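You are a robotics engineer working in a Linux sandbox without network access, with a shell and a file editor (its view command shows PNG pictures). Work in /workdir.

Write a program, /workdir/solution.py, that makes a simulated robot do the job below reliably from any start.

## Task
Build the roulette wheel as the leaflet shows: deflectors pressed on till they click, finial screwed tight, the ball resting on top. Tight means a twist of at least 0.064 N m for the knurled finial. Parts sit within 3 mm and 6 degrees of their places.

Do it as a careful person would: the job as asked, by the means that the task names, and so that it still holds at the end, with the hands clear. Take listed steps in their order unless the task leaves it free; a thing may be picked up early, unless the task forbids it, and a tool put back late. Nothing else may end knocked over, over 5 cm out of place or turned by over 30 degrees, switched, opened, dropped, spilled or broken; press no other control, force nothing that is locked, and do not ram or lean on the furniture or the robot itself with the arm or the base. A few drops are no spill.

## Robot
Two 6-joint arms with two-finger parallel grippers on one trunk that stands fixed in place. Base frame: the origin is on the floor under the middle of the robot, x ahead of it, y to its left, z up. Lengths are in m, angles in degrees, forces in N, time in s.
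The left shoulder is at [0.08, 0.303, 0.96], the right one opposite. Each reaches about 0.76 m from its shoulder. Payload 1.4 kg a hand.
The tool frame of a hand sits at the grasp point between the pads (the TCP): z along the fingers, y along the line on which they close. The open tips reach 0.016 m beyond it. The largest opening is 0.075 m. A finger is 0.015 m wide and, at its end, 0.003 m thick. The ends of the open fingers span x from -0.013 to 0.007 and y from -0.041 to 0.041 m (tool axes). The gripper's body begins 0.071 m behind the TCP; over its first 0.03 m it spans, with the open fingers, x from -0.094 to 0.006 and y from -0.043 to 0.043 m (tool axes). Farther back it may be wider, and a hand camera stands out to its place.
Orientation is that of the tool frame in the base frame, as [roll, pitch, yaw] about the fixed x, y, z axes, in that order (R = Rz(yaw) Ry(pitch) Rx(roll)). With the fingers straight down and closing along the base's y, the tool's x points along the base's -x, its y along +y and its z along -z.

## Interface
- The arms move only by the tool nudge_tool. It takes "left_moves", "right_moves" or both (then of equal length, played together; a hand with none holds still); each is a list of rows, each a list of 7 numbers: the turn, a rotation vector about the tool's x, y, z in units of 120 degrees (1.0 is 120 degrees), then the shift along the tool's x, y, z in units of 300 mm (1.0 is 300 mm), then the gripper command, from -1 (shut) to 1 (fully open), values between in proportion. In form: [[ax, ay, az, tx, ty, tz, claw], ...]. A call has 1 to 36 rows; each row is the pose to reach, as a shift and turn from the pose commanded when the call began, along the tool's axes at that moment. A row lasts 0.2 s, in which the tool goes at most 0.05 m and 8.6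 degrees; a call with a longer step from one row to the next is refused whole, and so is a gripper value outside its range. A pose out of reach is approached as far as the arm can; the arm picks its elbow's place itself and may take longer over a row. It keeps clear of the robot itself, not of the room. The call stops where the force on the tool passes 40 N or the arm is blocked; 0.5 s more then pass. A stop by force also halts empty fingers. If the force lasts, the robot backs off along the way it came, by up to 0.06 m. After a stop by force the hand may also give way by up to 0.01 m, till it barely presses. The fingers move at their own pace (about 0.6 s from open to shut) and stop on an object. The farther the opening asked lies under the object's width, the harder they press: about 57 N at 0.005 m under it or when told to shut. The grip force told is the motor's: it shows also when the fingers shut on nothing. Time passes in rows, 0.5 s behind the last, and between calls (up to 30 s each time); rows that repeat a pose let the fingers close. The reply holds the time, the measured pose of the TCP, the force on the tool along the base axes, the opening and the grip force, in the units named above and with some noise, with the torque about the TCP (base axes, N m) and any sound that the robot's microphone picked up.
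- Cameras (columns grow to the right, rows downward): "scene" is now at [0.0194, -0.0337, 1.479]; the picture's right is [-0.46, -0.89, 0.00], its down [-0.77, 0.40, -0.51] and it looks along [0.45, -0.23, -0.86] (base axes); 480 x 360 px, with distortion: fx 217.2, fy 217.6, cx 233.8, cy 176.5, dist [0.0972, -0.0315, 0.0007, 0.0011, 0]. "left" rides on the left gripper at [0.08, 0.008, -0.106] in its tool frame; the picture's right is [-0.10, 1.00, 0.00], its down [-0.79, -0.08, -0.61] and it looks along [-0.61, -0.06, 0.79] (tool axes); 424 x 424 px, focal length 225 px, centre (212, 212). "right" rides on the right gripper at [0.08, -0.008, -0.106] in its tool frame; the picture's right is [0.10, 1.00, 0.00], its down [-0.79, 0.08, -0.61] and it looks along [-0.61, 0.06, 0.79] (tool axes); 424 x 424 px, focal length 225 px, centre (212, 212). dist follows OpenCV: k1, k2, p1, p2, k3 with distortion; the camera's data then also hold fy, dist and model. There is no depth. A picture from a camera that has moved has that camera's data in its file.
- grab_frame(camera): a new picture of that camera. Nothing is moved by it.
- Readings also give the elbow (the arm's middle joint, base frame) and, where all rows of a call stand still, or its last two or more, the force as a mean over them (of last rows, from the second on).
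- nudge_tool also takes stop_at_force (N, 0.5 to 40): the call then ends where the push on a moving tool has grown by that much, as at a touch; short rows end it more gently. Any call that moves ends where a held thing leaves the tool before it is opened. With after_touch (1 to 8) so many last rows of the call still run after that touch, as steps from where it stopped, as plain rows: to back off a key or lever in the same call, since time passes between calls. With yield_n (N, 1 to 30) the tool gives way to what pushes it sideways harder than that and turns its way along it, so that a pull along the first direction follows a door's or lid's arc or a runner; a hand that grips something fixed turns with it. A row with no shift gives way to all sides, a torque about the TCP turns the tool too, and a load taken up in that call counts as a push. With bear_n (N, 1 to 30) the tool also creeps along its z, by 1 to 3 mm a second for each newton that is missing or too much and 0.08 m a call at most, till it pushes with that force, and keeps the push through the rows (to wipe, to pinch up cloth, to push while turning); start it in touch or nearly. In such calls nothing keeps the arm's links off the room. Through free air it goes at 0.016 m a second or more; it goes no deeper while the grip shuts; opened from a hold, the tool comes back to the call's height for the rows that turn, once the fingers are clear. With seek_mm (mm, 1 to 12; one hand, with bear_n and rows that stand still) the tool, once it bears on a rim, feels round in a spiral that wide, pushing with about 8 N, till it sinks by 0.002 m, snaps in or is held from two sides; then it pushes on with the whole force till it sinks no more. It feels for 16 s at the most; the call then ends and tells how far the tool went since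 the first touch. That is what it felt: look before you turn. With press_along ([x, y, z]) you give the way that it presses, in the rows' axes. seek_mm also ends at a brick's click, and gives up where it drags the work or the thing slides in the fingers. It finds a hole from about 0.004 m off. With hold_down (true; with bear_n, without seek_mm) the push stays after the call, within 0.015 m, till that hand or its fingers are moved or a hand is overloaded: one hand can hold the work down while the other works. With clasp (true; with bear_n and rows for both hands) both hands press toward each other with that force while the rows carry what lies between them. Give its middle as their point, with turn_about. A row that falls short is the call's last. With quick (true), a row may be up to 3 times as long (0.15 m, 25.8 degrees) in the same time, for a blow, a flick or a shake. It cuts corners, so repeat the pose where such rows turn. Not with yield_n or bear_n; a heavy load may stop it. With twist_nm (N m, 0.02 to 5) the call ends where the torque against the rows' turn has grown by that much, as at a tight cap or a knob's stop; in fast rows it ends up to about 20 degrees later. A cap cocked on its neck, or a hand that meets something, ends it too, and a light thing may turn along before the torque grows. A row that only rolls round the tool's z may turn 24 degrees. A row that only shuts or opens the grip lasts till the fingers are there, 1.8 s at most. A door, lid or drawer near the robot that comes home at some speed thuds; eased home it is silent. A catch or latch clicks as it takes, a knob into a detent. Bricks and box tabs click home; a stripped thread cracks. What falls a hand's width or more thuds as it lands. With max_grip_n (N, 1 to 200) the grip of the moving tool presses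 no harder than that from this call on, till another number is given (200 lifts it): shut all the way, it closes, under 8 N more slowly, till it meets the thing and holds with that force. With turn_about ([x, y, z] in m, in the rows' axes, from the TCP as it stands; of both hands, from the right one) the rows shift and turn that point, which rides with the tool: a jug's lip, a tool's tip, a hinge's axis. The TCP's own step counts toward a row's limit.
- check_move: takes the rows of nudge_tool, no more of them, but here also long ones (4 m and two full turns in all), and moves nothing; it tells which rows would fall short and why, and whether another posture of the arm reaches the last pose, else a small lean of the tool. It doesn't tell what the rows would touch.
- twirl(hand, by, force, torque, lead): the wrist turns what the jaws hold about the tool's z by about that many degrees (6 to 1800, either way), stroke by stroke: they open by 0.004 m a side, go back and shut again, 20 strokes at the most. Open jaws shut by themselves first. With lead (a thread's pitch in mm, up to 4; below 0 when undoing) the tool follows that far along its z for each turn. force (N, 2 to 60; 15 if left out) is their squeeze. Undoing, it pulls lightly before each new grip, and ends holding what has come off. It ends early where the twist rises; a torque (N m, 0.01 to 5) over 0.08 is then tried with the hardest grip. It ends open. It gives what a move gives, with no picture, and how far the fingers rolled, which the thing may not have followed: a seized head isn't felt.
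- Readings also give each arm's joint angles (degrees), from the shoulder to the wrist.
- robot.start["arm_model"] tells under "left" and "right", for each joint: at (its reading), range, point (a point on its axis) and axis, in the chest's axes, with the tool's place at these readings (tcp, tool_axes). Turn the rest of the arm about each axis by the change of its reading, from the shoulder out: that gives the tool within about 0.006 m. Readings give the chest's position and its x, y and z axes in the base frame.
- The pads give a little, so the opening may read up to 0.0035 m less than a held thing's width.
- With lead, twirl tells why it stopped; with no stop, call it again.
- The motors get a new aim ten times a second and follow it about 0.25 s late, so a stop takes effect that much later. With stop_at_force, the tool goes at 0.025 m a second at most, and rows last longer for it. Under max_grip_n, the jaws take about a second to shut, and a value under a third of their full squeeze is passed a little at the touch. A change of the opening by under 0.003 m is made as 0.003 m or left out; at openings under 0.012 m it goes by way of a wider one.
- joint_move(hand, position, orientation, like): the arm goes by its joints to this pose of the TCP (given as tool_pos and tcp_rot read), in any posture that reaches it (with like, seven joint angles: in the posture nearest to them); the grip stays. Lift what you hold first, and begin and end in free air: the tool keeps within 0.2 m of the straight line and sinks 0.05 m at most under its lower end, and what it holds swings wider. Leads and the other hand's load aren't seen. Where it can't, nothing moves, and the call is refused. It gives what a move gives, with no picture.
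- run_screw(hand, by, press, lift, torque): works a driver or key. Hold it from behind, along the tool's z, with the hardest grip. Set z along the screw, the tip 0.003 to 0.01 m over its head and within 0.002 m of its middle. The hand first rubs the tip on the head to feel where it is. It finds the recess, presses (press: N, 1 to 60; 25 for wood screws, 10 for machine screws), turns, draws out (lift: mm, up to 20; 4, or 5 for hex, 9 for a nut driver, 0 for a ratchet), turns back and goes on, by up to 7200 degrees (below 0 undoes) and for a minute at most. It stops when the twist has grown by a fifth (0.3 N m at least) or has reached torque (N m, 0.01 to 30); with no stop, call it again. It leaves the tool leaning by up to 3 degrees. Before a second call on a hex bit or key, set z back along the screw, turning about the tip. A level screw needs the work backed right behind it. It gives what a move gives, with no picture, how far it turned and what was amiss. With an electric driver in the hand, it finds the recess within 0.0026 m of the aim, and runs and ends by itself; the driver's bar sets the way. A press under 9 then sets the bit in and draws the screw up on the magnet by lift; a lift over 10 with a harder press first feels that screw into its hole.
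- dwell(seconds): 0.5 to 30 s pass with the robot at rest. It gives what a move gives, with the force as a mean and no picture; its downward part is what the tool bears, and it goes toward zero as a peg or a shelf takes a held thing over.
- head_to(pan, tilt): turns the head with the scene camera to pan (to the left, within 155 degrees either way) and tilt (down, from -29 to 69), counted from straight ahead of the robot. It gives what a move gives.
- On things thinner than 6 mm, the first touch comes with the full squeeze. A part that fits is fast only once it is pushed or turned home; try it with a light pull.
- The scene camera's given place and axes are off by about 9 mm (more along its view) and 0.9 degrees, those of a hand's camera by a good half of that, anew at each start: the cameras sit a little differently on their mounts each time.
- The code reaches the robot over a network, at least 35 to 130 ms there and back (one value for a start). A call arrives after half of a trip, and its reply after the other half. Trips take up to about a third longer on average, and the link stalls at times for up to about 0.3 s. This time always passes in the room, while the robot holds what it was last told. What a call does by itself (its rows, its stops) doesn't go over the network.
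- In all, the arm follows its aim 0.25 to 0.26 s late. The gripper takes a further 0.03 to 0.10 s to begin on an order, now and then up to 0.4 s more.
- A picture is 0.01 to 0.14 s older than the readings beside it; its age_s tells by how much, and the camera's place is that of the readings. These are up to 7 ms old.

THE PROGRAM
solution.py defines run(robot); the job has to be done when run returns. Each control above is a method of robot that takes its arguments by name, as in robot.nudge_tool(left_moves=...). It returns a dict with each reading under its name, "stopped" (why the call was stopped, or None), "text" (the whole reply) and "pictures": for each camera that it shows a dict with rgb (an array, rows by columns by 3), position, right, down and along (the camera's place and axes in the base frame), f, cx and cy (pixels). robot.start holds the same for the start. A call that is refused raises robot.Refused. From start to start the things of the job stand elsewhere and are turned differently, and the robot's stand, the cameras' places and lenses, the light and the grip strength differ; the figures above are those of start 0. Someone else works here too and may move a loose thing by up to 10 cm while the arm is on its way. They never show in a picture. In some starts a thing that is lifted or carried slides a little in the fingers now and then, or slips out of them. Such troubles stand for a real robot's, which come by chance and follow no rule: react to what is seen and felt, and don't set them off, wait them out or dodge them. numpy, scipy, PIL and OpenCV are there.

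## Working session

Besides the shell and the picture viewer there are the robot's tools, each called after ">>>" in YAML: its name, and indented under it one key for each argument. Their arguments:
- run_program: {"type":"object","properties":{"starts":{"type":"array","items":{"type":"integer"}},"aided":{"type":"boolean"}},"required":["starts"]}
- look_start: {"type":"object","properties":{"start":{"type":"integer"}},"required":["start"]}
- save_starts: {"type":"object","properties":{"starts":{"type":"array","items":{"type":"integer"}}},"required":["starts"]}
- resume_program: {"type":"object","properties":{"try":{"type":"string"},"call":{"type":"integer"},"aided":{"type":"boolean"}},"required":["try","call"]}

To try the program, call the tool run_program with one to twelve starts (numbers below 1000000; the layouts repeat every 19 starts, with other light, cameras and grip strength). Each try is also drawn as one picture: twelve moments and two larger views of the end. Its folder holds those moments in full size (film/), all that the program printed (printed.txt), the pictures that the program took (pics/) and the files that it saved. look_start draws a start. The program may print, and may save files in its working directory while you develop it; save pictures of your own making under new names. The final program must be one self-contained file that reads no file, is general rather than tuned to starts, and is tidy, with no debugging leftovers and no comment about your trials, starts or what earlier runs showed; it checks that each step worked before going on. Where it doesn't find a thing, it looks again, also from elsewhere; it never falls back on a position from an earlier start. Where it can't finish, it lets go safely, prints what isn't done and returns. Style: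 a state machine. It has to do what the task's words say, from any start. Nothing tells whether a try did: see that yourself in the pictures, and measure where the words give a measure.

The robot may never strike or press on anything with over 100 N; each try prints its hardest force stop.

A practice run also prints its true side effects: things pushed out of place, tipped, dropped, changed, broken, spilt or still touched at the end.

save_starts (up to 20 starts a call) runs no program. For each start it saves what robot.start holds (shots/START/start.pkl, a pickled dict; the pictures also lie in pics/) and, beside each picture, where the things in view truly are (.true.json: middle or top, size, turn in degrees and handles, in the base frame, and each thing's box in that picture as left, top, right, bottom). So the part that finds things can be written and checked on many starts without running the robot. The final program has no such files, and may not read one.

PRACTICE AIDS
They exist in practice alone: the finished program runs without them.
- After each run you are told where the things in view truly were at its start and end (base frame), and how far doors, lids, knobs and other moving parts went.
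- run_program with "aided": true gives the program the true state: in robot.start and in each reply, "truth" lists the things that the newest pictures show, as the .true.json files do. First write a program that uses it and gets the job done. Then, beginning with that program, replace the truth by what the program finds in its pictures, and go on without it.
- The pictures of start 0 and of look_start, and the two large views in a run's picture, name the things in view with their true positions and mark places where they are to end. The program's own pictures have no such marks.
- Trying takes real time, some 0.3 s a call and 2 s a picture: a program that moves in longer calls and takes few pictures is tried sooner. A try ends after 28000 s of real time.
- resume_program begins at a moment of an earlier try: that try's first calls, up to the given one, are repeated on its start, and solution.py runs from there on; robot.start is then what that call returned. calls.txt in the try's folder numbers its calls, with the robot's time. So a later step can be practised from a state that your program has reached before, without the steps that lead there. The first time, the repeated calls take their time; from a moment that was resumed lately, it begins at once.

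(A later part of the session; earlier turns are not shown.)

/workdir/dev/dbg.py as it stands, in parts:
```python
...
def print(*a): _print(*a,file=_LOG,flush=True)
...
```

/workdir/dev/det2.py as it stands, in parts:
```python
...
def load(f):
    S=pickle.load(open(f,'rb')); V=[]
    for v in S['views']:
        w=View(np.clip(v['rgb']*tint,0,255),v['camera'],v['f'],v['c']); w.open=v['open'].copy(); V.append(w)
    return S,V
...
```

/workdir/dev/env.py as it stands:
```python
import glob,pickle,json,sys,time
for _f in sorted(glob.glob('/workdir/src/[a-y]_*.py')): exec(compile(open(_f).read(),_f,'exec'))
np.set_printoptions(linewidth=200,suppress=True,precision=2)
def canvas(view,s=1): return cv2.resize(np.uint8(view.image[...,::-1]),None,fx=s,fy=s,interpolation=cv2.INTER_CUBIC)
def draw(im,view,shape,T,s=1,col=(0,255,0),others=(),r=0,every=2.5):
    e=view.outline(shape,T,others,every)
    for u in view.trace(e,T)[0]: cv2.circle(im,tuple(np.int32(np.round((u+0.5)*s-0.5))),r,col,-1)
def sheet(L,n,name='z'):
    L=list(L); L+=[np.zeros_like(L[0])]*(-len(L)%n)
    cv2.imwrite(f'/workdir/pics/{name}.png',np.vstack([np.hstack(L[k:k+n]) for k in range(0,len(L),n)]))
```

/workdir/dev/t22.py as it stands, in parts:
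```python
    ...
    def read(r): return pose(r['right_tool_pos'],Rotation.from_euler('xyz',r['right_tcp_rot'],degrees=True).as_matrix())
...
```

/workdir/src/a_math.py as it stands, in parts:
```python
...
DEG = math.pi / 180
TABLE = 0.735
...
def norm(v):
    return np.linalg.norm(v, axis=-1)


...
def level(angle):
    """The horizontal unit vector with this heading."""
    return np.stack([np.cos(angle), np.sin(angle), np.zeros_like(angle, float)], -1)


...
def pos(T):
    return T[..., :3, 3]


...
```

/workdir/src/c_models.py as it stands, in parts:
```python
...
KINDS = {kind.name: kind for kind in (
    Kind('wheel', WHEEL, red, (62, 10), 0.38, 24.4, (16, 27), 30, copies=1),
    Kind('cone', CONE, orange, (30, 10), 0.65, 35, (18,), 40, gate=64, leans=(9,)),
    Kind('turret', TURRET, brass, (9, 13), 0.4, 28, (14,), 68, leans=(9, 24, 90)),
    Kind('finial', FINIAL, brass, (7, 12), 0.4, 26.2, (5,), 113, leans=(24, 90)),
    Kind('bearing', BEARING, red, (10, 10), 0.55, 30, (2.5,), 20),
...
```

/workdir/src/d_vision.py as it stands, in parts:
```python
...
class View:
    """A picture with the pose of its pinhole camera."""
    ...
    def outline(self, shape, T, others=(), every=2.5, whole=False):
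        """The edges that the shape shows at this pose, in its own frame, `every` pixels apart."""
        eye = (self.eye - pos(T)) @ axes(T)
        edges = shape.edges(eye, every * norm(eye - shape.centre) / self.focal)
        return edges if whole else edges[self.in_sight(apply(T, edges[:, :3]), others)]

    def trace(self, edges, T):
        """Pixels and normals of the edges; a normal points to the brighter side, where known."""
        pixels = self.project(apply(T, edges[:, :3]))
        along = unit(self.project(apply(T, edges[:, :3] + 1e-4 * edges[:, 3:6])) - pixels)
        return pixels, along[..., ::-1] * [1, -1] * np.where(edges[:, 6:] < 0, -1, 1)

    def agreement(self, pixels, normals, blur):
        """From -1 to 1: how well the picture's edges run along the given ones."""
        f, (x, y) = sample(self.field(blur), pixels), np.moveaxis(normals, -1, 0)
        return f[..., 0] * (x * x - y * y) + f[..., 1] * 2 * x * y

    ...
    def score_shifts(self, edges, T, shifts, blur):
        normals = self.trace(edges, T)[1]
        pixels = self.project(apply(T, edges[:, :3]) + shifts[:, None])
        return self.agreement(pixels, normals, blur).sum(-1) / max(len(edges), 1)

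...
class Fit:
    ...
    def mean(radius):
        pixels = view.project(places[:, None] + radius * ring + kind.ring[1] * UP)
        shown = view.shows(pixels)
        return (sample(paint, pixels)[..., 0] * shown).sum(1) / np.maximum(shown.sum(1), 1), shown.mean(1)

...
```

>>> run_program:
  starts: [74,82,84,85,86,87,88,89,90,91]
  aided: true

```text
start 74: the program ran to its end; ended at 1072 s after 681 calls; force stops 0; side effects: none; picture: runs/063_start74/film.png
truly, at the start (base frame, m): roulette bowl middle [0.475, -0.33, 0.797], turned -90.0 degrees; ball bearing middle [0.348, -0.518, 0.74], turned -33.0 degrees; numbered wheel middle [0.588, -0.67, 0.752], turned -43.0 degrees; wooden cone middle [0.581, -0.073, 0.758], turned -162.0 degrees; brass turret middle [0.38, -0.074, 0.747], turned -2.0 degrees; cross handle middle [0.554, -0.106, 0.741], turned -104.0 degrees; red collar middle [0.554, 0.029, 0.738], turned 55.0 degrees; roulette ball middle [0.421, -0.549, 0.753], turned -83.0 degrees; knurled finial middle [0.408, 0.003, 0.747], turned -118.0 degrees; diamond deflector middle [0.481, 0.035, 0.74], turned 83.0 degrees; diamond deflector middle [0.656, -0.066, 0.74], turned 4.0 degrees; diamond deflector middle [0.542, 0.112, 0.74], turned -130.0 degrees; diamond deflector middle [0.475, -0.056, 0.74], turned -163.0 degrees; ball stand middle [0.421, -0.549, 0.741], turned -83.0 degrees; price card middle [0.628, 0.675, 0.96], turned -62.0 degrees
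truly, at the end (base frame, m): roulette bowl middle [0.475, -0.33, 0.797], turned -90.0 degrees; numbered wheel middle [0.475, -0.33, 0.782], turned -90.0 degrees; wooden cone middle [0.475, -0.33, 0.789], turned 137.0 degrees; brass turret middle [0.475, -0.33, 0.816], turned -42.0 degrees; cross handle middle [0.475, -0.33, 0.834], turned -91.0 degrees; red collar middle [0.475, -0.33, 0.843], turned 16.0 degrees; knurled finial middle [0.475, -0.33, 0.86], turned -108.0 degrees; diamond deflector middle [0.475, -0.434, 0.79], turned -89.0 degrees; diamond deflector middle [0.579, -0.33, 0.79], turned -90.0 degrees; diamond deflector middle [0.371, -0.33, 0.79], turned 91.0 degrees; diamond deflector middle [0.475, -0.226, 0.79], turned -91.0 degrees; ball stand middle [0.421, -0.55, 0.741], turned -84.0 degrees
left [] cpu 124

start 82: the program ran to its end; ended at 1956 s after 1033 calls; force stops 0; side effects: none; picture: runs/063_start82/film.png
truly, at the start (base frame, m): roulette bowl middle [0.498, 0.032, 0.797], turned -45.0 degrees; white spacer middle [0.548, -0.156, 0.741], turned -107.0 degrees; ball bearing middle [0.607, -0.227, 0.74], turned 77.0 degrees; numbered wheel middle [0.738, -0.073, 0.752], turned -43.0 degrees; wooden cone middle [0.317, 0.171, 0.749], turned 38.0 degrees; brass turret middle [0.245, 0.106, 0.747], turned 91.0 degrees; cross handle middle [0.441, 0.263, 0.74], turned -38.0 degrees; red collar middle [0.39, 0.316, 0.738], turned 74.0 degrees; knurled finial middle [0.452, 0.38, 0.747], turned 109.0 degrees; diamond deflector middle [0.312, 0.377, 0.74], turned 73.0 degrees; diamond deflector middle [0.542, 0.225, 0.74], turned 100.0 degrees; diamond deflector middle [0.238, 0.391, 0.74], turned 163.0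 degrees; diamond deflector middle [0.27, 0.288, 0.74], turned -15.0 degrees
truly, at the end (base frame, m): roulette bowl middle [0.498, 0.032, 0.797], turned -45.0 degrees; numbered wheel middle [0.499, 0.032, 0.782], turned -47.0 degrees; wooden cone middle [0.499, 0.032, 0.789], turned 82.0 degrees; brass turret middle [0.498, 0.032, 0.816], turned 133.0 degrees; cross handle middle [0.498, 0.032, 0.834], turned -43.0 degrees; red collar middle [0.498, 0.032, 0.843], turned -2.0 degrees; knurled finial middle [0.498, 0.032, 0.86], turned 64.0 degrees; diamond deflector middle [0.425, 0.106, 0.79], turned 135.0 degrees; diamond deflector middle [0.572, -0.042, 0.79], turned 136.0 degrees
left [] cpu 177

start 84: the program ran to its end; ended at 1313 s after 810 calls; force stops 0; side effects: none; picture: runs/063_start84/film.png
truly, at the start (base frame, m): roulette bowl middle [0.425, -0.33, 0.797], turned -90.0 degrees; white spacer middle [0.314, -0.624, 0.741], turned 161.0 degrees; ball bearing middle [0.322, -0.503, 0.74], turned 180.0 degrees; numbered wheel middle [0.526, -0.684, 0.752], turned -3.0 degrees; wooden cone middle [0.364, -0.064, 0.749], turned -120.0 degrees; brass turret middle [0.505, 0.145, 0.754], turned -130.0 degrees; cross handle middle [0.482, 0.142, 0.74], turned -163.0 degrees; red collar middle [0.551, -0.038, 0.738], turned 138.0 degrees; roulette ball middle [0.374, -0.513, 0.753], turned -61.0 degrees; knurled finial middle [0.464, -0.119, 0.747], turned -117.0 degrees; diamond deflector middle [0.548, -0.084, 0.74], turned -164.0 degrees; diamond deflector middle [0.59, -0.201, 0.74], turned 108.0 degrees; diamond deflector middle [0.507, 0.007, 0.74], turned -85.0 degrees; ball stand middle [0.374, -0.513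, 0.741], turned -61.0 degrees
truly, at the end (base frame, m): roulette bowl middle [0.425, -0.33, 0.797], turned -90.0 degrees; numbered wheel middle [0.425, -0.33, 0.782], turned -90.0 degrees; wooden cone middle [0.424, -0.33, 0.789], turned -171.0 degrees; brass turret middle [0.425, -0.33, 0.816], turned 101.0 degrees; cross handle middle [0.425, -0.33, 0.834], turned 90.0 degrees; red collar middle [0.425, -0.33, 0.843], turned 103.0 degrees; knurled finial middle [0.425, -0.33, 0.86], turned -147.0 degrees; diamond deflector middle [0.425, -0.434, 0.79], turned 91.0 degrees; diamond deflector middle [0.321, -0.33, 0.79], turned 91.0 degrees; diamond deflector middle [0.425, -0.226, 0.79], turned -88.0 degrees; ball stand middle [0.374, -0.513, 0.741], turned -61.0 degrees
left [] cpu 164

start 85: the program ran to its end; ended at 1207 s after 774 calls; force stops 0; side effects: none; picture: runs/063_start85/film.png
truly, at the start (base frame, m): roulette bowl middle [0.446, -0.32, 0.797], turned -87.0 degrees; white spacer middle [0.433, -0.596, 0.741], turned 105.0 degrees; ball bearing middle [0.305, -0.555, 0.74], turned 125.0 degrees; numbered wheel middle [0.601, -0.65, 0.752], turned 105.0 degrees; wooden cone middle [0.438, -0.068, 0.756], turned 70.0 degrees; brass turret middle [0.601, -0.092, 0.747], turned 179.0 degrees; cross handle middle [0.502, -0.121, 0.74], turned -92.0 degrees; red collar middle [0.509, -0.027, 0.738], turned -147.0 degrees; roulette ball middle [0.386, -0.509, 0.753], turned -88.0 degrees; knurled finial middle [0.316, -0.062, 0.747], turned 155.0 degrees; diamond deflector middle [0.607, -0.033, 0.74], turned -48.0 degrees; diamond deflector middle [0.406, -0.123, 0.74], turned -66.0 degrees; diamond deflector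 middle [0.423, 0.034, 0.74], turned -105.0 degrees; ball stand middle [0.386, -0.509, 0.741], turned -88.0 degrees; roulette leaflet middle [0.743, -0.312, 0.868], turned -90.0 degrees
truly, at the end (base frame, m): roulette bowl middle [0.446, -0.321, 0.797], turned -87.0 degrees; numbered wheel middle [0.445, -0.321, 0.782], turned -87.0 degrees; wooden cone middle [0.446, -0.321, 0.789], turned 123.0 degrees; brass turret middle [0.446, -0.321, 0.816], turned 162.0 degrees; cross handle middle [0.446, -0.321, 0.834], turned -87.0 degrees; red collar middle [0.446, -0.321, 0.843], turned 74.0 degrees; roulette ball middle [0.446, -0.321, 0.878], turned -58.0 degrees; knurled finial middle [0.446, -0.321, 0.86], turned 88.0 degrees; diamond deflector middle [0.55, -0.315, 0.79], turned -86.0 degrees; diamond deflector middle [0.451, -0.424, 0.79], turned 93.0 degrees; diamond deflector middle [0.342, -0.326, 0.79], turned 93.0 degrees; diamond deflector middle [0.44, -0.217, 0.79], turned -88.0 degrees; ball stand middle [0.386, -0.509, 0.741], turned -88.0 degrees
left [] cpu 145

start 86: the program ran to its end; ended at 1497 s after 930 calls; force stops 0; side effects: none; picture: runs/063_start86/film.png
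truly, at the start (base frame, m): roulette bowl middle [0.513, -0.334, 0.797], turned -88.0 degrees; white spacer middle [0.351, -0.579, 0.741], turned -137.0 degrees; ball bearing middle [0.435, -0.591, 0.74], turned -79.0 degrees; numbered wheel middle [0.567, -0.615, 0.752], turned -84.0 degrees; wooden cone middle [0.367, -0.099, 0.749], turned 11.0 degrees; brass turret middle [0.449, 0.03, 0.753], turned 158.0 degrees; cross handle middle [0.616, -0.077, 0.74], turned 10.0 degrees; red collar middle [0.512, -0.059, 0.738], turned 36.0 degrees; roulette ball middle [0.369, -0.528, 0.753], turned -92.0 degrees; knurled finial middle [0.585, -0.003, 0.747], turned 161.0 degrees; diamond deflector middle [0.467, 0.142, 0.74], turned -23.0 degrees; diamond deflector middle [0.448, 0.049, 0.74], turned -21.0 degrees; ball stand middle [0.369, -0.528, 0.741], turned -92.0 degrees; price card middle [0.628, 0.675, 0.96], turned -62.0 degrees
truly, at the end (base frame, m): roulette bowl middle [0.513, -0.334, 0.797], turned -88.0 degrees; numbered wheel middle [0.513, -0.334, 0.782], turned -88.0 degrees; wooden cone middle [0.514, -0.334, 0.789], turned -48.0 degrees; brass turret middle [0.513, -0.334, 0.816], turned 149.0 degrees; cross handle middle [0.513, -0.334, 0.834], turned 2.0 degrees; red collar middle [0.513, -0.334, 0.843], turned 13.0 degrees; knurled finial middle [0.513, -0.334, 0.86], turned 124.0 degrees; diamond deflector middle [0.617, -0.33, 0.79], turned -87.0 degrees; diamond deflector middle [0.516, -0.438, 0.79], turned -88.0 degrees; diamond deflector middle [0.409, -0.337, 0.79], turned 92.0 degrees; ball stand middle [0.368, -0.529, 0.741], turned -92.0 degrees
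left [] cpu 175

start 87: the program ran to its end; ended at 1343 s after 834 calls; force stops 0; side effects: none; picture: runs/063_start87/film.png
truly, at the start (base frame, m): roulette bowl middle [0.375, -0.33, 0.797], turned -90.0 degrees; white spacer middle [0.281, -0.501, 0.741], turned -170.0 degrees; ball bearing middle [0.271, -0.556, 0.74], turned -18.0 degrees; numbered wheel middle [0.468, -0.676, 0.752], turned -174.0 degrees; wooden cone middle [0.386, -0.095, 0.756], turned -162.0 degrees; brass turret middle [0.542, -0.062, 0.752], turned 176.0 degrees; cross handle middle [0.509, -0.111, 0.741], turned -78.0 degrees; red collar middle [0.421, 0.001, 0.738], turned -93.0 degrees; roulette ball middle [0.334, -0.535, 0.753], turned -101.0 degrees; knurled finial middle [0.346, 0.056, 0.747], turned -32.0 degrees; diamond deflector middle [0.511, -0.014, 0.74], turned -155.0 degrees; diamond deflector middle [0.47, 0.117, 0.74], turned -30.0 degrees; diamond deflector middle [0.443, 0.039, 0.74], turned 10.0 degrees; ball stand middle [0.334, -0.535, 0.741], turned -101.0 degrees; brown chip carrier middle [0.506, 0.72, 0.87], turned -60.0 degrees
truly, at the end (base frame, m): roulette bowl middle [0.375, -0.33, 0.797], turned -90.0 degrees; numbered wheel middle [0.375, -0.33, 0.782], turned -91.0 degrees; wooden cone middle [0.375, -0.33, 0.789], turned 84.0 degrees; brass turret middle [0.375, -0.33, 0.816], turned 131.0 degrees; cross handle middle [0.375, -0.33, 0.834], turned -180.0 degrees; red collar middle [0.375, -0.33, 0.843], turned -124.0 degrees; knurled finial middle [0.375, -0.33, 0.86], turned -153.0 degrees; diamond deflector middle [0.479, -0.33, 0.79], turned 91.0 degrees; diamond deflector middle [0.271, -0.33, 0.79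], turned 89.0 degrees; diamond deflector middle [0.375, -0.434, 0.79], turned -90.0 degrees; ball stand middle [0.333, -0.535, 0.741], turned -101.0 degrees
left [] cpu 170

start 88: the program ran to its end; ended at 1370 s after 805 calls; force stops 0; side effects: none; picture: runs/063_start88/film.png
truly, at the start (base frame, m): roulette bowl middle [0.409, -0.33, 0.797], turned -88.0 degrees; white spacer middle [0.332, -0.606, 0.741], turned 21.0 degrees; ball bearing middle [0.252, -0.585, 0.74], turned -14.0 degrees; numbered wheel middle [0.483, -0.623, 0.752], turned -97.0 degrees; wooden cone middle [0.49, -0.049, 0.755], turned 139.0 degrees; brass turret middle [0.467, 0.107, 0.747], turned 163.0 degrees; cross handle middle [0.47, -0.115, 0.741], turned -90.0 degrees; red collar middle [0.374, 0.051, 0.738], turned 105.0 degrees; roulette ball middle [0.323, -0.543, 0.753], turned -85.0 degrees; knurled finial middle [0.286, -0.038, 0.747], turned 12.0 degrees; diamond deflector middle [0.392, -0.148, 0.74], turned -81.0 degrees; diamond deflector middle [0.474, 0.048, 0.74], turned 132.0 degrees; diamond deflector middle [0.417, 0.112, 0.74], turned -119.0 degrees; diamond deflector middle [0.37, -0.063, 0.74], turned 98.0 degrees; ball stand middle [0.323, -0.543, 0.741], turned -85.0 degrees; brown chip carrier middle [0.506, 0.72, 0.87], turned -60.0 degrees
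truly, at the end (base frame, m): roulette bowl middle [0.409, -0.33, 0.797], turned -89.0 degrees; numbered wheel middle [0.409, -0.329, 0.782], turned -88.0 degrees; wooden cone middle [0.408, -0.33, 0.789], turned 59.0 degrees; brass turret middle [0.409, -0.329, 0.816], turned 84.0 degrees; cross handle middle [0.409, -0.329, 0.834], turned -88.0 degrees; red collar middle [0.409, -0.329, 0.843], turned 11.0 degrees; knurled finial middle [0.409, -0.33, 0.86], turned -73.0 degrees; diamond deflector middle [0.406, -0.226, 0.79], turned -89.0 degrees; diamond deflector middle [0.513, -0.327, 0.79], turned 90.0 degrees; diamond deflector middle [0.305, -0.332, 0.79], turned 93.0 degrees; diamond deflector middle [0.412, -0.433, 0.79], turned -89.0 degrees; ball stand middle [0.322, -0.544, 0.741], turned -85.0 degrees
left [] cpu 171

start 89: the program ran to its end; ended at 1854 s after 1105 calls; force stops 0; side effects: none; picture: runs/063_start89/film.png
truly, at the start (base frame, m): roulette bowl middle [0.554, -0.002, 0.797], turned -45.0 degrees; white spacer middle [0.663, -0.283, 0.741], turned 37.0 degrees; ball bearing middle [0.678, -0.217, 0.74], turned 46.0 degrees; numbered wheel middle [0.772, -0.138, 0.752], turned -45.0 degrees; wooden cone middle [0.339, 0.088, 0.749], turned -36.0 degrees; brass turret middle [0.283, 0.238, 0.747], turned -116.0 degrees; cross handle middle [0.451, 0.195, 0.74], turned 25.0 degrees; red collar middle [0.418, 0.337, 0.738], turned 91.0 degrees; knurled finial middle [0.516, 0.245, 0.747], turned -133.0 degrees; diamond deflector middle [0.478, 0.359, 0.74], turned 92.0 degrees; diamond deflector middle [0.351, 0.257, 0.74], turned 126.0 degrees; diamond deflector middle [0.393, 0.276, 0.74], turned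 142.0 degrees; diamond deflector middle [0.308, 0.29, 0.74], turned 68.0 degrees; card case middle [0.247, 0.817, 0.77], turned -25.0 degrees
truly, at the end (base frame, m): roulette bowl middle [0.553, -0.002, 0.797], turned -45.0 degrees; numbered wheel middle [0.553, -0.002, 0.782], turned -45.0 degrees; wooden cone middle [0.553, -0.002, 0.789], turned -83.0 degrees; brass turret middle [0.553, -0.002, 0.816], turned -176.0 degrees; cross handle middle [0.553, -0.002, 0.834], turned -45.0 degrees; red collar middle [0.553, -0.002, 0.843], turned 81.0 degrees; roulette ball middle [0.553, -0.002, 0.878], turned -9.0 degrees; knurled finial middle [0.553, -0.002, 0.86], turned -156.0 degrees; diamond deflector middle [0.479, -0.075, 0.79], turned -46.0 degrees; diamond deflector middle [0.627, 0.071, 0.79], turned 135.0 degrees; diamond deflector middle [0.48, 0.072, 0.79], turned 133.0 degrees; diamond deflector middle [0.626, -0.076, 0.79], turned -44.0 degrees
left [] cpu 142

start 90: the program ran to its end; ended at 1082 s after 679 calls; force stops 0; side effects: none; picture: runs/063_start90/film.png
truly, at the start (base frame, m): roulette bowl middle [0.429, -0.33, 0.797], turned -89.0 degrees; white spacer middle [0.321, -0.518, 0.741], turned -84.0 degrees; ball bearing middle [0.32, -0.571, 0.74], turned 11.0 degrees; numbered wheel middle [0.447, -0.64, 0.752], turned -86.0 degrees; wooden cone middle [0.323, -0.11, 0.749], turned -94.0 degrees; brass turret middle [0.424, -0.037, 0.747], turned 173.0 degrees; cross handle middle [0.481, -0.123, 0.74], turned -85.0 degrees; red collar middle [0.619, -0.002, 0.738], turned -117.0 degrees; roulette ball middle [0.389, -0.507, 0.753], turned -84.0 degrees; knurled finial middle [0.59, -0.119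, 0.747], turned 151.0 degrees; diamond deflector middle [0.534, 0.012, 0.74], turned -28.0 degrees; diamond deflector middle [0.408, -0.116, 0.74], turned -78.0 degrees; diamond deflector middle [0.391, 0.066, 0.74], turned -87.0 degrees; diamond deflector middle [0.432, 0.038, 0.74], turned -79.0 degrees; ball stand middle [0.389, -0.507, 0.741], turned -84.0 degrees; roulette leaflet middle [0.739, -0.343, 0.868], turned -90.0 degrees
truly, at the end (base frame, m): roulette bowl middle [0.429, -0.329, 0.797], turned -89.0 degrees; numbered wheel middle [0.429, -0.33, 0.782], turned -89.0 degrees; wooden cone middle [0.429, -0.33, 0.789], turned -173.0 degrees; brass turret middle [0.429, -0.33, 0.816], turned 86.0 degrees; cross handle middle [0.429, -0.329, 0.834], turned -89.0 degrees; red collar middle [0.429, -0.329, 0.843], turned -166.0 degrees; roulette ball middle [0.429, -0.329, 0.878], turned -62.0 degrees; knurled finial middle [0.429, -0.329, 0.86], turned 124.0 degrees; diamond deflector middle [0.533, -0.327, 0.79], turned -89.0 degrees; diamond deflector middle [0.431, -0.433, 0.79], turned 91.0 degrees; diamond deflector middle [0.325, -0.332, 0.79], turned 91.0 degrees; diamond deflector middle [0.426, -0.225, 0.79], turned -89.0 degrees; ball stand middle [0.39, -0.506, 0.741], turned -84.0 degrees
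left [] cpu 129

start 91: the program ran to its end; ended at 1364 s after 814 calls; force stops 0; side effects: none; picture: runs/063_start91/film.png
truly, at the start (base frame, m): roulette bowl middle [0.375, -0.38, 0.797], turned -90.0 degrees; white spacer middle [0.338, -0.559, 0.741], turned -76.0 degrees; ball bearing middle [0.298, -0.679, 0.74], turned -31.0 degrees; numbered wheel middle [0.444, -0.718, 0.752], turned -168.0 degrees; wooden cone middle [0.325, -0.126, 0.749], turned -59.0 degrees; brass turret middle [0.523, -0.015, 0.747], turned 5.0 degrees; cross handle middle [0.514, -0.18, 0.74], turned -100.0 degrees; red collar middle [0.407, 0.037, 0.738], turned 24.0 degrees; roulette ball middle [0.296, -0.596, 0.753], turned -97.0 degrees; knurled finial middle [0.551, -0.179, 0.748], turned -53.0 degrees; diamond deflector middle [0.575, -0.087, 0.74], turned 179.0 degrees; diamond deflector middle [0.44, -0.081, 0.74], turned 49.0 degrees; diamond deflector middle [0.352, 0.048, 0.74], turned -29.0 degrees; diamond deflector middle [0.599, -0.192, 0.74], turned 121.0 degrees; ball stand middle [0.296, -0.596, 0.741], turned -97.0 degrees; roulette leaflet middle [0.673, -0.48, 0.868], turned -85.0 degrees
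truly, at the end (base frame, m): roulette bowl middle [0.375, -0.38, 0.797], turned -90.0 degrees; numbered wheel middle [0.375, -0.38, 0.782], turned -92.0 degrees; wooden cone middle [0.375, -0.38, 0.789], turned -169.0 degrees; brass turret middle [0.375, -0.38, 0.816], turned 21.0 degrees; cross handle middle [0.375, -0.38, 0.834], turned -178.0 degrees; red collar middle [0.375, -0.38, 0.843], turned -89.0 degrees; roulette ball middle [0.375, -0.38, 0.878], turned -98.0 degrees; knurled finial middle [0.375, -0.38, 0.86], turned -158.0 degrees; diamond deflector middle [0.375, -0.276, 0.79], turned -90.0 degrees; diamond deflector middle [0.375, -0.484, 0.79], turned -91.0 degrees; diamond deflector middle [0.479, -0.38, 0.79], turned -90.0 degrees; diamond deflector middle [0.271, -0.38, 0.79], turned -90.0 degrees; ball stand middle [0.295, -0.597, 0.741], turned -97.0 degrees
left [] cpu 162
```

```bash
cd /workdir; cat > dev/rep.sh <<'E'
#!/bin/bash
for d in /workdir/runs/$1_start*; do echo "== $(basename $d) $(grep -c 'STATE SHIFT' $d/log.txt) shifts; $(grep 'TRUTH roulette ball' $d/log.txt | tail -1 | sed -E 's/ +/ /g' | cut -c1-50)"; grep -n -E "^[A-Z_]+: |STOPPED|not where|No close|Traceback|HEARD (thud|crack)" $d/log.txt | grep -v "torque grew" | cut -c1-110; done
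E
chmod +x dev/rep.sh; dev/rep.sh 063
```

```text
== 063_start74 0 shifts;  TRUTH roulette ball [ 0. 0. 143.] yaw 36.0 tilt 7
445:The cone is not where it seemed to be.
== 063_start82 0 shifts;  TRUTH roulette ball [ 0. 0. 143.] yaw 25.0 tilt 2
318:PICK: the deflector does not show under the hand
329:PICK: the deflector does not show under the hand
347:PICK: the fingers did not close on the deflector
358:PICK: the deflector does not show under the hand
363:The deflector is not where it seemed to be.
481:The deflector is not where it seemed to be.
497:No close look at a possible deflector: no place to look from
777:PICK: the fingers did not close on the wheel
== 063_start84 0 shifts;  TRUTH roulette ball [ 0. 0. 143.] yaw 66.0 tilt 2
264:The deflector is not where it seemed to be.
== 063_start85 0 shifts;  TRUTH roulette ball [ 0. 0. 143.] yaw 29.0 tilt 3
180:No close look at a possible deflector: no place to look from
544:VERIFY: the wheel is not at its seat
563:VERIFY: the wheel is not at its seat
== 063_start86 0 shifts;  TRUTH roulette ball [ 0. 0. 143.] yaw 28.0 tilt 8
== 063_start87 0 shifts;  TRUTH roulette ball [ 0. 0. 143.] yaw 27.0 tilt 2
209:The cone is not where it seemed to be.
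345:FIT: something is in the way of the right hand
525:   STOPPED stopped in row 1 (right hand): the held thing left the tool; the commanded pose  call 400
526:FIT: the right arm was stopped: stopped in row 1 (right hand): the held thing left the tool; the commanded
528:RECOVER: the bearing slipped out of the fingers
569:   STOPPED stopped in row 7 (right hand): the held thing left the tool; the commanded pose  call 424
570:PICK: the bearing slipped out of the fingers
== 063_start88 0 shifts;  TRUTH roulette ball [ 0. 0. 143.] yaw 65.0 tilt 3
418:   STOPPED stopped in row 1 (right hand): the held thing left the tool; the commanded pose  call 384
419:FIT: the wheel slipped out of the fingers
514:   STOPPED stopped in row 7 (right hand): the held thing left the tool; the commanded pose  call 454
515:PICK: the wheel slipped out of the fingers
== 063_start89 0 shifts;  TRUTH roulette ball [ 0. 0. 143.] yaw 36.0 tilt 4
484:FIT: the wheel sticks on the spindle
493:VERIFY: the wheel is not at its seat
== 063_start90 0 shifts;  TRUTH roulette ball [ 0. 0. 143.] yaw 27.0 tilt 9
417:The turret is not where it seemed to be.
== 063_start91 0 shifts;  TRUTH roulette ball [ 0. 0. 143.] yaw -8.0 tilt 1
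225:PICK: the deflector does not show under the hand
233:The deflector is not where it seemed to be.
```

```bash
cd /workdir; f(){ sed -n $2p runs/063_start$1/log.txt | sed -E 's/ +/ /g; s/\[ /[/g' | cut -c1-110 | grep -v -E "see bowl|STATE CHOOSE"; echo; }; f 82 305,400; f 82 470,505 | grep -v "^see"; f 82 765,790
```

```text
STATE VERIFY 11 275.60 cpu 70 #231
height deflector 0.72 0.50 #232
 TRUTH diamond deflector [-0. 104.65 55. ] yaw 0.0 tilt 0
carry deflector 5.58 right 33.00 seat [0.1 0. 0.05] #232
STATE INSPECT 10 275.60 cpu 70 #232
see deflector 0.27 86 3.48 [2.16 -0.77 -2. 0.79 -0.61 2.08] #235
see bearing 1.22 161 0.93 [-0.08 0.3 0.43 -0.15 0.08 -0.02] #235
carry deflector 5.59 right 37.00 seat [0.1 0. 0.05] #235
STATE PICK 10 457.40 cpu 70 #235
see deflector 0.03 93 14.84 [5.16 -0.79 2.2 0.65 0.15 1.96] #238
PICK: the deflector does not show under the hand
STATE RECOVER 10 461.40 cpu 71 #238
carry deflector inf None None table None #239
STATE INSPECT 10 466.00 cpu 71 #239
see deflector 0.29 85 2.93 [2.99 0.28 -0.83 1.01 -0.63 1.19] #241
see bearing 1.20 163 1.12 [-0.41 0.27 0.41 0.14 -0.05 -0.01] #241
carry deflector 7.59 right 37.00 seat [0.1 0. 0.05] #241
STATE PICK 10 471.10 cpu 72 #241
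see deflector 0.04 92 11.52 [2.62 -2.01 4.3 0.35 -0.01 0.78] #244
PICK: the deflector does not show under the hand
STATE RECOVER 10 475.10 cpu 72 #244
carry deflector inf None None table None #245
STATE INSPECT 10 479.20 cpu 72 #245
see deflector 0.28 84 1.68 [1.01 0.36 -0.34 0.92 -0.81 0.62] #247
see bearing 1.19 174 0.49 [-0.19 -0.31 0.53 -0.03 0.24 -0. ] #247
carry deflector 8.20 right 33.00 table [0.63 -0.19 0.73] #247
STATE PICK 10 484.20 cpu 73 #247
see deflector 0.30 97 2.24 [0.34 -0.35 -0.98 0.88 -0.76 -0.7 ] #250
settled [-0.9 -0.03 0.46 -0.03 -0.32 0.06] #251
see deflector 0.21 104 5.01 [-2.26 0.71 -0.92 0.28 -0.02 0.13] #252
settled [0.58 -0.39 1.28 -0.07 -0.08 0.01] #253
see deflector 0.17 104 2.80 [0.95 -0.08 -1.31 0.58 0.5 0.2 ] #254
settled [0.5 -0. 0.78 -0.1 0.02 0.08] #257
see deflector 0.18 108 4.08 [0.89 -0.35 -1.35 0.46 0.62 0.31] #258
gripped 0.00 39.70 [0.64 0.03 1.33 -0.11 -0.02 0.25] #259
PICK: the fingers did not close on the deflector
STATE RECOVER 10 497.50 cpu 74 #260
carry deflector inf None None table None #261
STATE INSPECT 10 503.20 cpu 74 #261
see deflector 0.28 85 1.06 [1.51 0.07 -0.46 0.61 -0.57 0.46] #263
see bearing 1.21 182 1.65 [-0.4 -0.32 1.16 -0.04 0.23 -0.03] #263
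carry deflector 10.17 right 37.00 seat [0.1 0. 0.05] #263
STATE PICK 10 507.40 cpu 75 #263
see deflector 0.04 94 15.47 [5.1 -0.74 3.25 0.53 -0.11 0.66] #266
PICK: the deflector does not show under the hand
STATE RECOVER 10 511.40 cpu 75 #266
carry deflector inf None None table None #267
STATE INSPECT 10 515.80 cpu 75 #267
The deflector is not where it seemed to be.
STATE SEARCH 10 515.80 cpu 75 #267
see wheel 0.73 188 4.45 [1.98 4.65 0.69 0.26 -0.04 0.13] #269
see bearing 0.92 104 0.97 [-0.38 -1.77 1.64 0.05 -0.12 0.02] #269
see ball 1.42 16 0.33 [-1.75 -3.86 3.25 -0.08 0.43 -0.01] #269
see spacer 1.41 54 0.86 [-0.35 -0.32 1.09 0.28 -0.08 -0.02] #269
scan right [0.68 -0.28 0.74] 35 #269
see wheel 0.84 201 1.94 [0.84 -0.61 -0.79 -0.16 -0.22 -0.06] #271
scan right [0.78 -0.24 0.74] 28 #271
see wheel 0.81 121 0.57 [0.38 -0.15 1.56 -0.02 -0.14 -0. ] #273
see bearing 0.89 84 0.73 [-0.75 -0.18 0.57 0.37 -0.93 -0.01] #273
see ball 1.57 9 0.07 [-0.09 0.12 -0.04 -0.23 -0.32 0. ] #273
see spacer 1.39 23 0.15 [1.04 1.46 -2.15 -0.18 0.11 0. ] #273
scan right [0.56 -0.36 0.74] 13 #273
see deflector 0.51 64 0.74 [1.12 0.59 -0.69 1.01 0.74 0.8 ] #269
see deflector 0.12 79 27.81 [-14.96 -3.71 -1.99 0.6 0.77 5.31] #271
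see deflector 0.09 45 12.51 [4.36 3.61 -13.1 0. -0.03 3.58] #273
try deflector [0.7 -0.28 0.74] 0.01 [False, False] #273
see wheel 0.74 163 1.31 [1.02 0.12 -0.62 -0.22 -0.1 -0.05] #275
see bearing 1.32 64 4.64 [0.82 1.01 -1.25 0.52 0.95 -0.02] #275
close 0.13 #275
see deflector -0.04 84 8.31 [-2.79 0.37 -2.01 -0.28 0.46 3.85] #275
STATE SEARCH 10 528.90 cpu 78 #275
STATE SURVEY 10 528.90 cpu 78 #275
see bearing 0.77 74 1.01 [0.77 0.98 -0.81 -0.56 0.37 0.06] #277
scan right [0.42 -0.2 0.74] 827 #277
see cone 1.28 100 7.71 [-2.03 1.27 3.56 -0.09 0.7 -0.01] #280
see collar 1.09 45 0.30 [-0.13 -0.33 0.82 0.28 -0.44 -0.04] #280
nudged cross #280
see cross 0.31 136 9.25 [7.8 -0.39 -6.73 0.32 -0.13 -0.24] #280
scan left [0.28 0.32 0.74] 709 #280
see cone 1.23 62 2.10 [-0.85 -0.23 1.5 -0.33 0.21 0. ] #282
see turret 1.48 50 0.89 [0.14 0.87 -0.83 -0.06 -0.44 -0.01] #282
scan left [0.28 0. 0.74] 632 #282

close 0.23 #334
close 0.28 #336
found deflector [0.24 0.39 0.74] 0.00 #336
carry deflector 8.05 left -23.00 table [0.29 0.26 0.73] #336
STATE INSPECT 10 659.90 cpu 99 #336
The deflector is not where it seemed to be.
STATE SEARCH 10 659.90 cpu 99 #342
scan left [0.26 0.39 0.74] 33 #344
scan left [0.3 0.45 0.74] 15 #346
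scan left [0.18 0.27 0.74] 1 #348
try deflector [0.18 0.31 0.74] 0.00 [] #348
No close look at a possible deflector: no place to look from
try deflector [0.33 0.08 0.74] 0.00 [] #348
close 0.12 #350

STATE PICK 7 1121.40 cpu 140 #616
nudged wheel #619
see wheel 0.77 254 0.95 [3.43 0.05 1.14 -0.06 -0.09 -0.01] #619
settled [1.58 1.18 1.54 0.07 -0.38 -0.06] #620
nudged wheel #621
see wheel 0.69 291 3.62 [3.79 1.41 2.06 -0.02 -0.01 -0. ] #621
settled [-0.56 -0.72 1.21 0.04 0. -0.11] #624
nudged wheel #625
see wheel 0.65 322 4.86 [3.46 1.39 -2.38 -0.21 0.25 0.01] #625
settled [-6.6 -2.23 3.33 -0.13 0.36 -0.03] #632
see wheel 0.70 322 3.75 [-0.6 -0.25 1.05 -0.03 -0.09 -0.06] #633
gripped 0.00 40.00 [4.3 0.12 5.16 -0.37 0.85 -0.36] #634
PICK: the fingers did not close on the wheel
STATE RECOVER 7 1142.30 cpu 142 #635
carry wheel inf None None table None #636
STATE INSPECT 7 1147.70 cpu 142 #636
nudged wheel #638
see wheel 0.74 295 3.84 [-7.03 -3.97 0.07 0.05 -0.27 0.01] #638
carry wheel 9.82 right 57.00 seat [0. 0. 0.03] #638
STATE PICK 7 1151.90 cpu 144 #638
see wheel 0.78 221 1.91 [-1.35 0.24 0.41 0.19 -0.05 -0.01] #641
settled [0.84 -0.83 1.31 0.04 -0.16 -0.14] #642
see wheel 0.65 290 0.57 [-0.23 0.07 -0.28 -0.09 0.13 0.03] #643
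settled [-1.23 -0.56 -2.04 0.01 0.37 0.01] #644
```

```bash
cd /workdir; f(){ sed -n $2p runs/063_start$1/log.txt | sed -E 's/ +/ /g; s/\[ /[/g' | cut -c1-110 | grep -v -E "see bowl|STATE CHOOSE"; echo; }; f 85 536,585; f 87 335,352; f 88 405,425; f 88 426,520 | grep -E "found|carry|STATE"
```

```text
lower 3.41 [1.05 0.29 5.54] [-1.5 0.5 -1.1] snap None #427
lower -4.00 [1.24 0.16 -0.38] [-1.6 -0.7 2.7] snap None #428
STATE VERIFY 7 661.90 cpu 107 #431
height wheel 0.98 0.00 #432
height wheel 0.86 0.00 #435
 TRUTH numbered wheel [1. -0.05 47. ] yaw 231.0 tilt 0
VERIFY: the wheel is not at its seat
STATE RECOVER 7 666.00 cpu 108 #435
carry wheel 2.12 right 5.00 seat [0. 0. 0.03] #436
STATE PICK 7 667.20 cpu 110 #436
settled [-0.73 -0.24 -0.12 -0.12 0.06 -0.25] #441
settled [-0.76 -0.21 -1.04 -0.1 0.06 0.11] #443
settled [0.37 0.3 0.13 0.17 0.09 -0.09] #446
gripped 22.50 58.10 [-0.76 -0.29 -0.32 -0.06 -0.23 0.02] #448
STATE FIT 7 684.00 cpu 111 #448
lower -4.00 [-0.44 0.04 -0.11] [-0.2 -0.6 2.8] snap None #450
STATE VERIFY 7 693.60 cpu 111 #453
height wheel 0.93 0.00 #454
 TRUTH numbered wheel [0. 0. 47.] yaw -23.0 tilt 0
VERIFY: the wheel is not at its seat
STATE RECOVER 7 693.60 cpu 112 #454
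carry wheel 0.64 right 5.00 seat [0. 0. 0.03] #455
STATE PICK 7 695.70 cpu 115 #455
settled [-0.5 0.35 -0.06 -0.34 -0.2 0.16] #459
settled [-0.42 0.99 1.15 0.02 -0.15 0.35] #461
settled [0.17 -0.39 0.07 0.1 0.03 -0.03] #464
gripped 23.20 58.10 [0.51 0.51 -0.46 0.1 0.11 -0.11] #466
STATE FIT 7 708.90 cpu 116 #466
lower -4.00 [0.34 -0.35 -0.49] [-1.2 0.2 4.9] snap None #468
STATE VERIFY 7 716.50 cpu 116 #471
height wheel 0.95 -0.50 #472
 TRUTH numbered wheel [0. 0. 47.] yaw 0.0 tilt 0
carry cone 0.39 right 5.00 seat [0. 0. 0.04] #472
STATE INSPECT 6 716.50 cpu 117 #472
see cone 1.28 210 1.95 [0.44 -0.09 1. 0.14 0.3 0.02] #475

rests [0.29 -4. 5.67] #201
lower 11.00 [2.06 -3.55 11.27] [-1.5 -0.7 -0.9] None #202
held 0.75 54 [1.47 -0.09 0.51 -0.09 -0.02 -0.43] #211
dab 1 [1.68 -1.86 9.68] [-0. 0. 0.] [-1.7 -1.6 11.2] #211
rests [1.55 1.26 6.37] #211
lower 0.00 [0.88 0.67 5.39] [-1.6 -0.6 16. ] None #212
lower 0.00 [1.71 0.88 6.15] [0.9 -2.6 10.5] None #213
lower 11.00 [0.79 5.28 8.06] [2. 0.1 -0.9] None #214
blocked 4.61 [0.7 0.1 -0.5] #216
FIT: something is in the way of the right hand
STATE RECOVER 12 422.90 cpu 101 #216
carry deflector 1.08 right 13.00 seat [-0.1 0. 0.05] #217
STATE FIT 12 425.90 cpu 102 #217
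held 0.89 54 [1.38 -0.1 0.43 -0.16 0.04 -0.33] #219
aligned 18.00 [0.18 -0.97 -1.51 -0.14 0.22 0.08] #221

see wheel 0.83 286 3.98 [0.77 -0.13 -0.35 -0.42 -0.33 0.03] #370
carry wheel 0.96 right 17.00 seat [0. 0. 0.03] #370
STATE PICK 7 610.70 cpu 117 #370
see wheel 0.93 258 6.91 [-0.31 -0.66 -0.49 -0.28 -0.42 -0.06] #373
settled [1.47 -0.79 -0.96 -0.16 -0.18 -0.1 ] #374
see wheel 0.92 269 4.38 [0.44 -0.13 -0.4 -0.18 -0.32 0.01] #375
settled [-0.38 0.45 -2.26 0.06 0.07 0.07] #377
see wheel 0.87 288 0.88 [0.17 -0.21 0.18 -0.12 -0.13 -0. ] #378
settled [0.25 -0.58 0.69 0.16 -0.22 -0.01] #379
see wheel 0.87 285 11.20 [-0.21 -0.28 -1.2 -0.03 -0.07 -0.02] #380
gripped 22.00 60.20 [1.98 0.12 2.36 0.22 0.16 -0.09] #381
STATE FIT 7 624.70 cpu 118 #382
 STOPPED stopped in row 1 (right hand): the held thing left the tool; the commanded pose call 384
FIT: the wheel slipped out of the fingers
STATE RECOVER 7 633.70 cpu 118 #386
STATE SEARCH 7 634.50 cpu 118 #387
STATE SEARCH 7 634.50 cpu 118 #387
STATE SURVEY 7 634.50 cpu 118 #387

found wheel [0.47 -0.62 0.75] 0.13 #440
carry wheel 0.79 right 13.00 seat [0. 0. 0.03] #440
STATE INSPECT 7 751.60 cpu 130 #440
carry wheel 0.78 right 13.00 seat [0. 0. 0.03] #442
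STATE PICK 7 759.40 cpu 132 #442
STATE RECOVER 7 774.00 cpu 133 #454
STATE SEARCH 7 778.00 cpu 133 #455
```

```bash
cd /workdir; cat dev/ov.py | head -30; python3 dev/ov.py 063_start82 60 235:deflector 250:deflector 258:deflector 336:deflector 338 340 342; grep -n "found deflector\|try deflector" runs/063_start82/log.txt | cut -c1-100
```

```text
"""ov.py run size call[:name][@] ... : overlay sheet; red prior, green found; size>0 zooms on the thing (half width px)"""
exec(open('/workdir/dev/env.py').read())
import os
r=sys.argv[1]; d=sorted(glob.glob(f'/workdir/runs/*_start{r}'))[-1] if r.isdigit() else f'/workdir/runs/{r}'
start,log,marks=pickle.load(open(d+'/log.pkl','rb'))
if os.path.exists(d+'/marks.pkl'): marks=pickle.load(open(d+'/marks.pkl','rb'))
half=int(sys.argv[2]); L=[]; S=400
for a in sys.argv[3:]:
    bare=a.endswith('@'); a=a.rstrip('@'); n,_,name=a.partition(':'); n=int(n)
    while log[n-1][0]!='grab_frame': n-=1
    p=list(log[n-1][2]['pictures'].values())[0]; M=[m for m in marks or [] if m[0]==n and name in m[1]]
    c=np.array([212.,212]); h=212
    if half:
        h=half; c=np.array([218.,180])
        if M:
            v=View(p['rgb'],M[0][2],p['f'],(p['cx']-.5,p['cy']-.5)); sh=BOWL if M[0][1]=='bowl' else KINDS[M[0][1]].shape
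            if M[0][1]!='bowl': c=v.project(apply(M[0][4],sh.centre[None]))[0]
    s=S/2/h; A=np.array([[-s,0,S/2+s*c[0]],[0,-s,S/2+s*c[1]]])
    im=cv2.warpAffine(np.uint8(255*(p['rgb'][...,::-1]/255)**0.8),A,(S,S),flags=cv2.INTER_CUBIC)
    for m in [] if bare else M:
        v=View(p['rgb'],m[2],p['f'],(p['cx']-.5,p['cy']-.5)); sh=BOWL if m[1]=='bowl' else KINDS[m[1]].shape
        for T,col in ((m[3],(0,0,255)),(m[4],(0,255,0))):
            for u in v.trace(v.outline(sh,T),T)[0]@A[:,:2].T+A[:,2]: cv2.circle(im,tuple(np.int32(np.round(u))),1 if s>2 else 0,col,-1)
    cv2.putText(im,f'{n} '+' '.join(f'{m[1][:4]}{m[5]:.2f}' for m in M),(3,15),0,0.5,(0,255,255)); L.append(im)
sheet(L,min(4,len(L)))
103:try deflector [0.27 0.28 0.74] 0.01 [True, True] #80
104:found deflector [0.27 0.28 0.74] 0.01 #80
111:try deflector [0.55 0.21 0.74] 0.24 [True, False, True] #80
112:found deflector [0.55 0.21 0.74] 0.24 #80
117:try deflector [ 0.66 -0.27  0.74] 0.01 [False, False, False] #80
127:try deflector [ 0.68 -0.22  0.74] 0.01 [False, False, False] #83
139:try deflector [ 0.63 -0.56  0.74] 0.00 [] #87
146:try deflector [ 0.69 -0.28  0.74] 0.01 [True, False, False] #89
151:found deflector [ 0.68 -0.28  0.74] 0.01 #91
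155:try deflector [0.32 0.36 0.74] 0.00 [False, False] #91
168:try deflector [ 0.17 -0.2   0.74] 0.00 [] #96
173:try deflector [0.32 0.37 0.74] 0.00 [False] #99
180:found deflector [0.32 0.37 0.74] 0.01 #102
381:try deflector [ 0.7  -0.28  0.74] 0.01 [False, False] #273
467:try deflector [0.24 0.39 0.74] 0.00 [] #332
474:found deflector [0.24 0.39 0.74] 0.00 #336
496:try deflector [0.18 0.31 0.74] 0.00 [] #348
499:try deflector [0.33 0.08 0.74] 0.00 [] #348
589:try deflector [ 0.66 -0.23  0.74] 0.00 [False, False, False] #407
597:try deflector [0.24 0.39 0.74] 0.00 [True] #409
602:found deflector [0.24 0.39 0.74] 0.01 #412
```

View /workdir/pics/z.png

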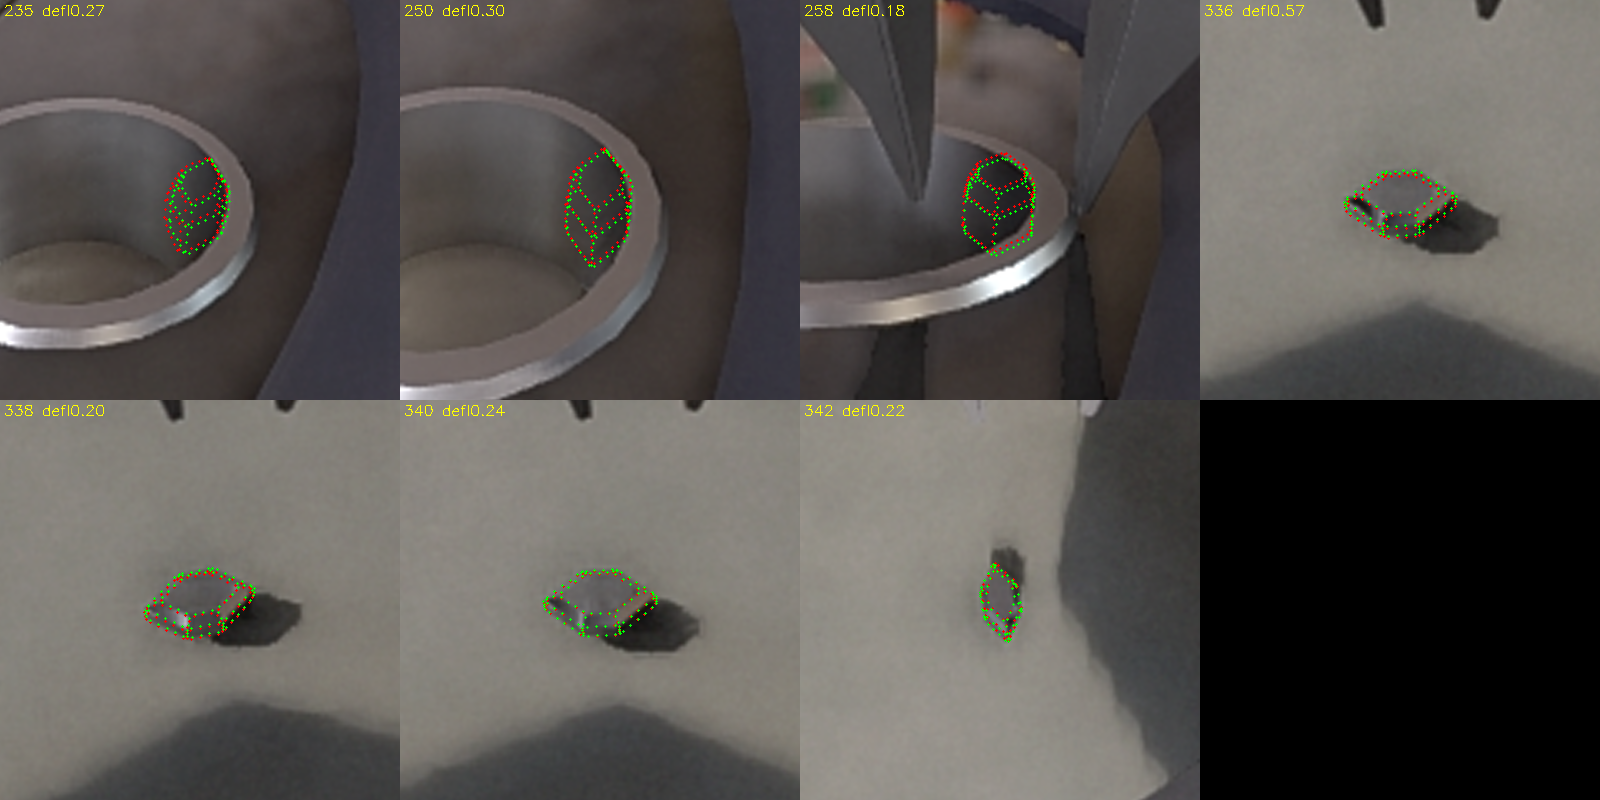

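```bash
cd /workdir; cat dev/env.py | head -20; cat > dev/t_jag.py <<'E'
exec(open('/workdir/dev/env.py').read())
import os
rows=[]
for d in sorted(glob.glob('/workdir/runs/0[4-9]*')):
    if not os.path.exists(d+'/log.pkl') or int(os.path.basename(d)[:3])<44 or sum(map(ord,d))%2!=int(sys.argv[1]): continue
    try: start,log,marks=pickle.load(open(d+'/log.pkl','rb'))
    except Exception: continue
    cache={}
    for call,name,cam,prior,T,score in marks or []:
        if name not in('deflector','cross') or score==0.0 or T[2,3]>TABLE+0.012: continue
        rep=log[call-1][2]
        if 'pictures' not in rep or rep.get('truth') is None: continue
        p=list(rep['pictures'].values())[0]; sh=KINDS[name].shape
        if call not in cache: cache={call:View(p['rgb'],cam,p['f'],(p['cx']-.5,p['cy']-.5))}
        v=cache[call]; v.camera=cam
        tr=[t['centre'] for t in rep['truth'] if name in t['name']]
        miss=min([norm(np.subtract(c,pos(T))[:2]) for c in tr]+[9])
        E=v.outline(sh,T)
        if len(E)<15: continue
        b=v.score_shifts(E,T,0.012*level(np.arange(48)*7.5*DEG),0.7); e=v.agreement(*v.trace(E,T),0.7)
        px,n=v.trace(E,T); ang=np.arctan2(n[:,1],n[:,0]); c=px.mean(0); sector=np.int32((np.arctan2(*(px-c).T)%(2*np.pi))/(np.pi/2))
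        rows.append((os.path.basename(d),call,name,miss,norm(v.eye-pos(T)),score,v.score(E,T),b,e,ang,sector,pos(T)))
pickle.dump(rows,open(f'/tmp/jag{sys.argv[1]}.pkl','wb')); print(len(rows))
E
export OMP_NUM_THREADS=1; (timeout 560 python3 dev/t_jag.py 0 >/tmp/j0.txt 2>&1 &); time timeout 560 python3 dev/t_jag.py 1; sleep 15; cat /tmp/j0.txt
```

```text
import glob,pickle,json,sys,time
for _f in sorted(glob.glob('/workdir/src/[a-y]_*.py')): exec(compile(open(_f).read(),_f,'exec'))
np.set_printoptions(linewidth=200,suppress=True,precision=2)
def canvas(view,s=1): return cv2.resize(np.uint8(view.image[...,::-1]),None,fx=s,fy=s,interpolation=cv2.INTER_CUBIC)
def draw(im,view,shape,T,s=1,col=(0,255,0),others=(),r=0,every=2.5):
    e=view.outline(shape,T,others,every)
    for u in view.trace(e,T)[0]: cv2.circle(im,tuple(np.int32(np.round((u+0.5)*s-0.5))),r,col,-1)
def sheet(L,n,name='z'):
    L=list(L); L+=[np.zeros_like(L[0])]*(-len(L)%n)
    cv2.imwrite(f'/workdir/pics/{name}.png',np.vstack([np.hstack(L[k:k+n]) for k in range(0,len(L),n)]))
1527
1792
real	0m45.620s
user	0m42.757s
sys	0m1.389s
```

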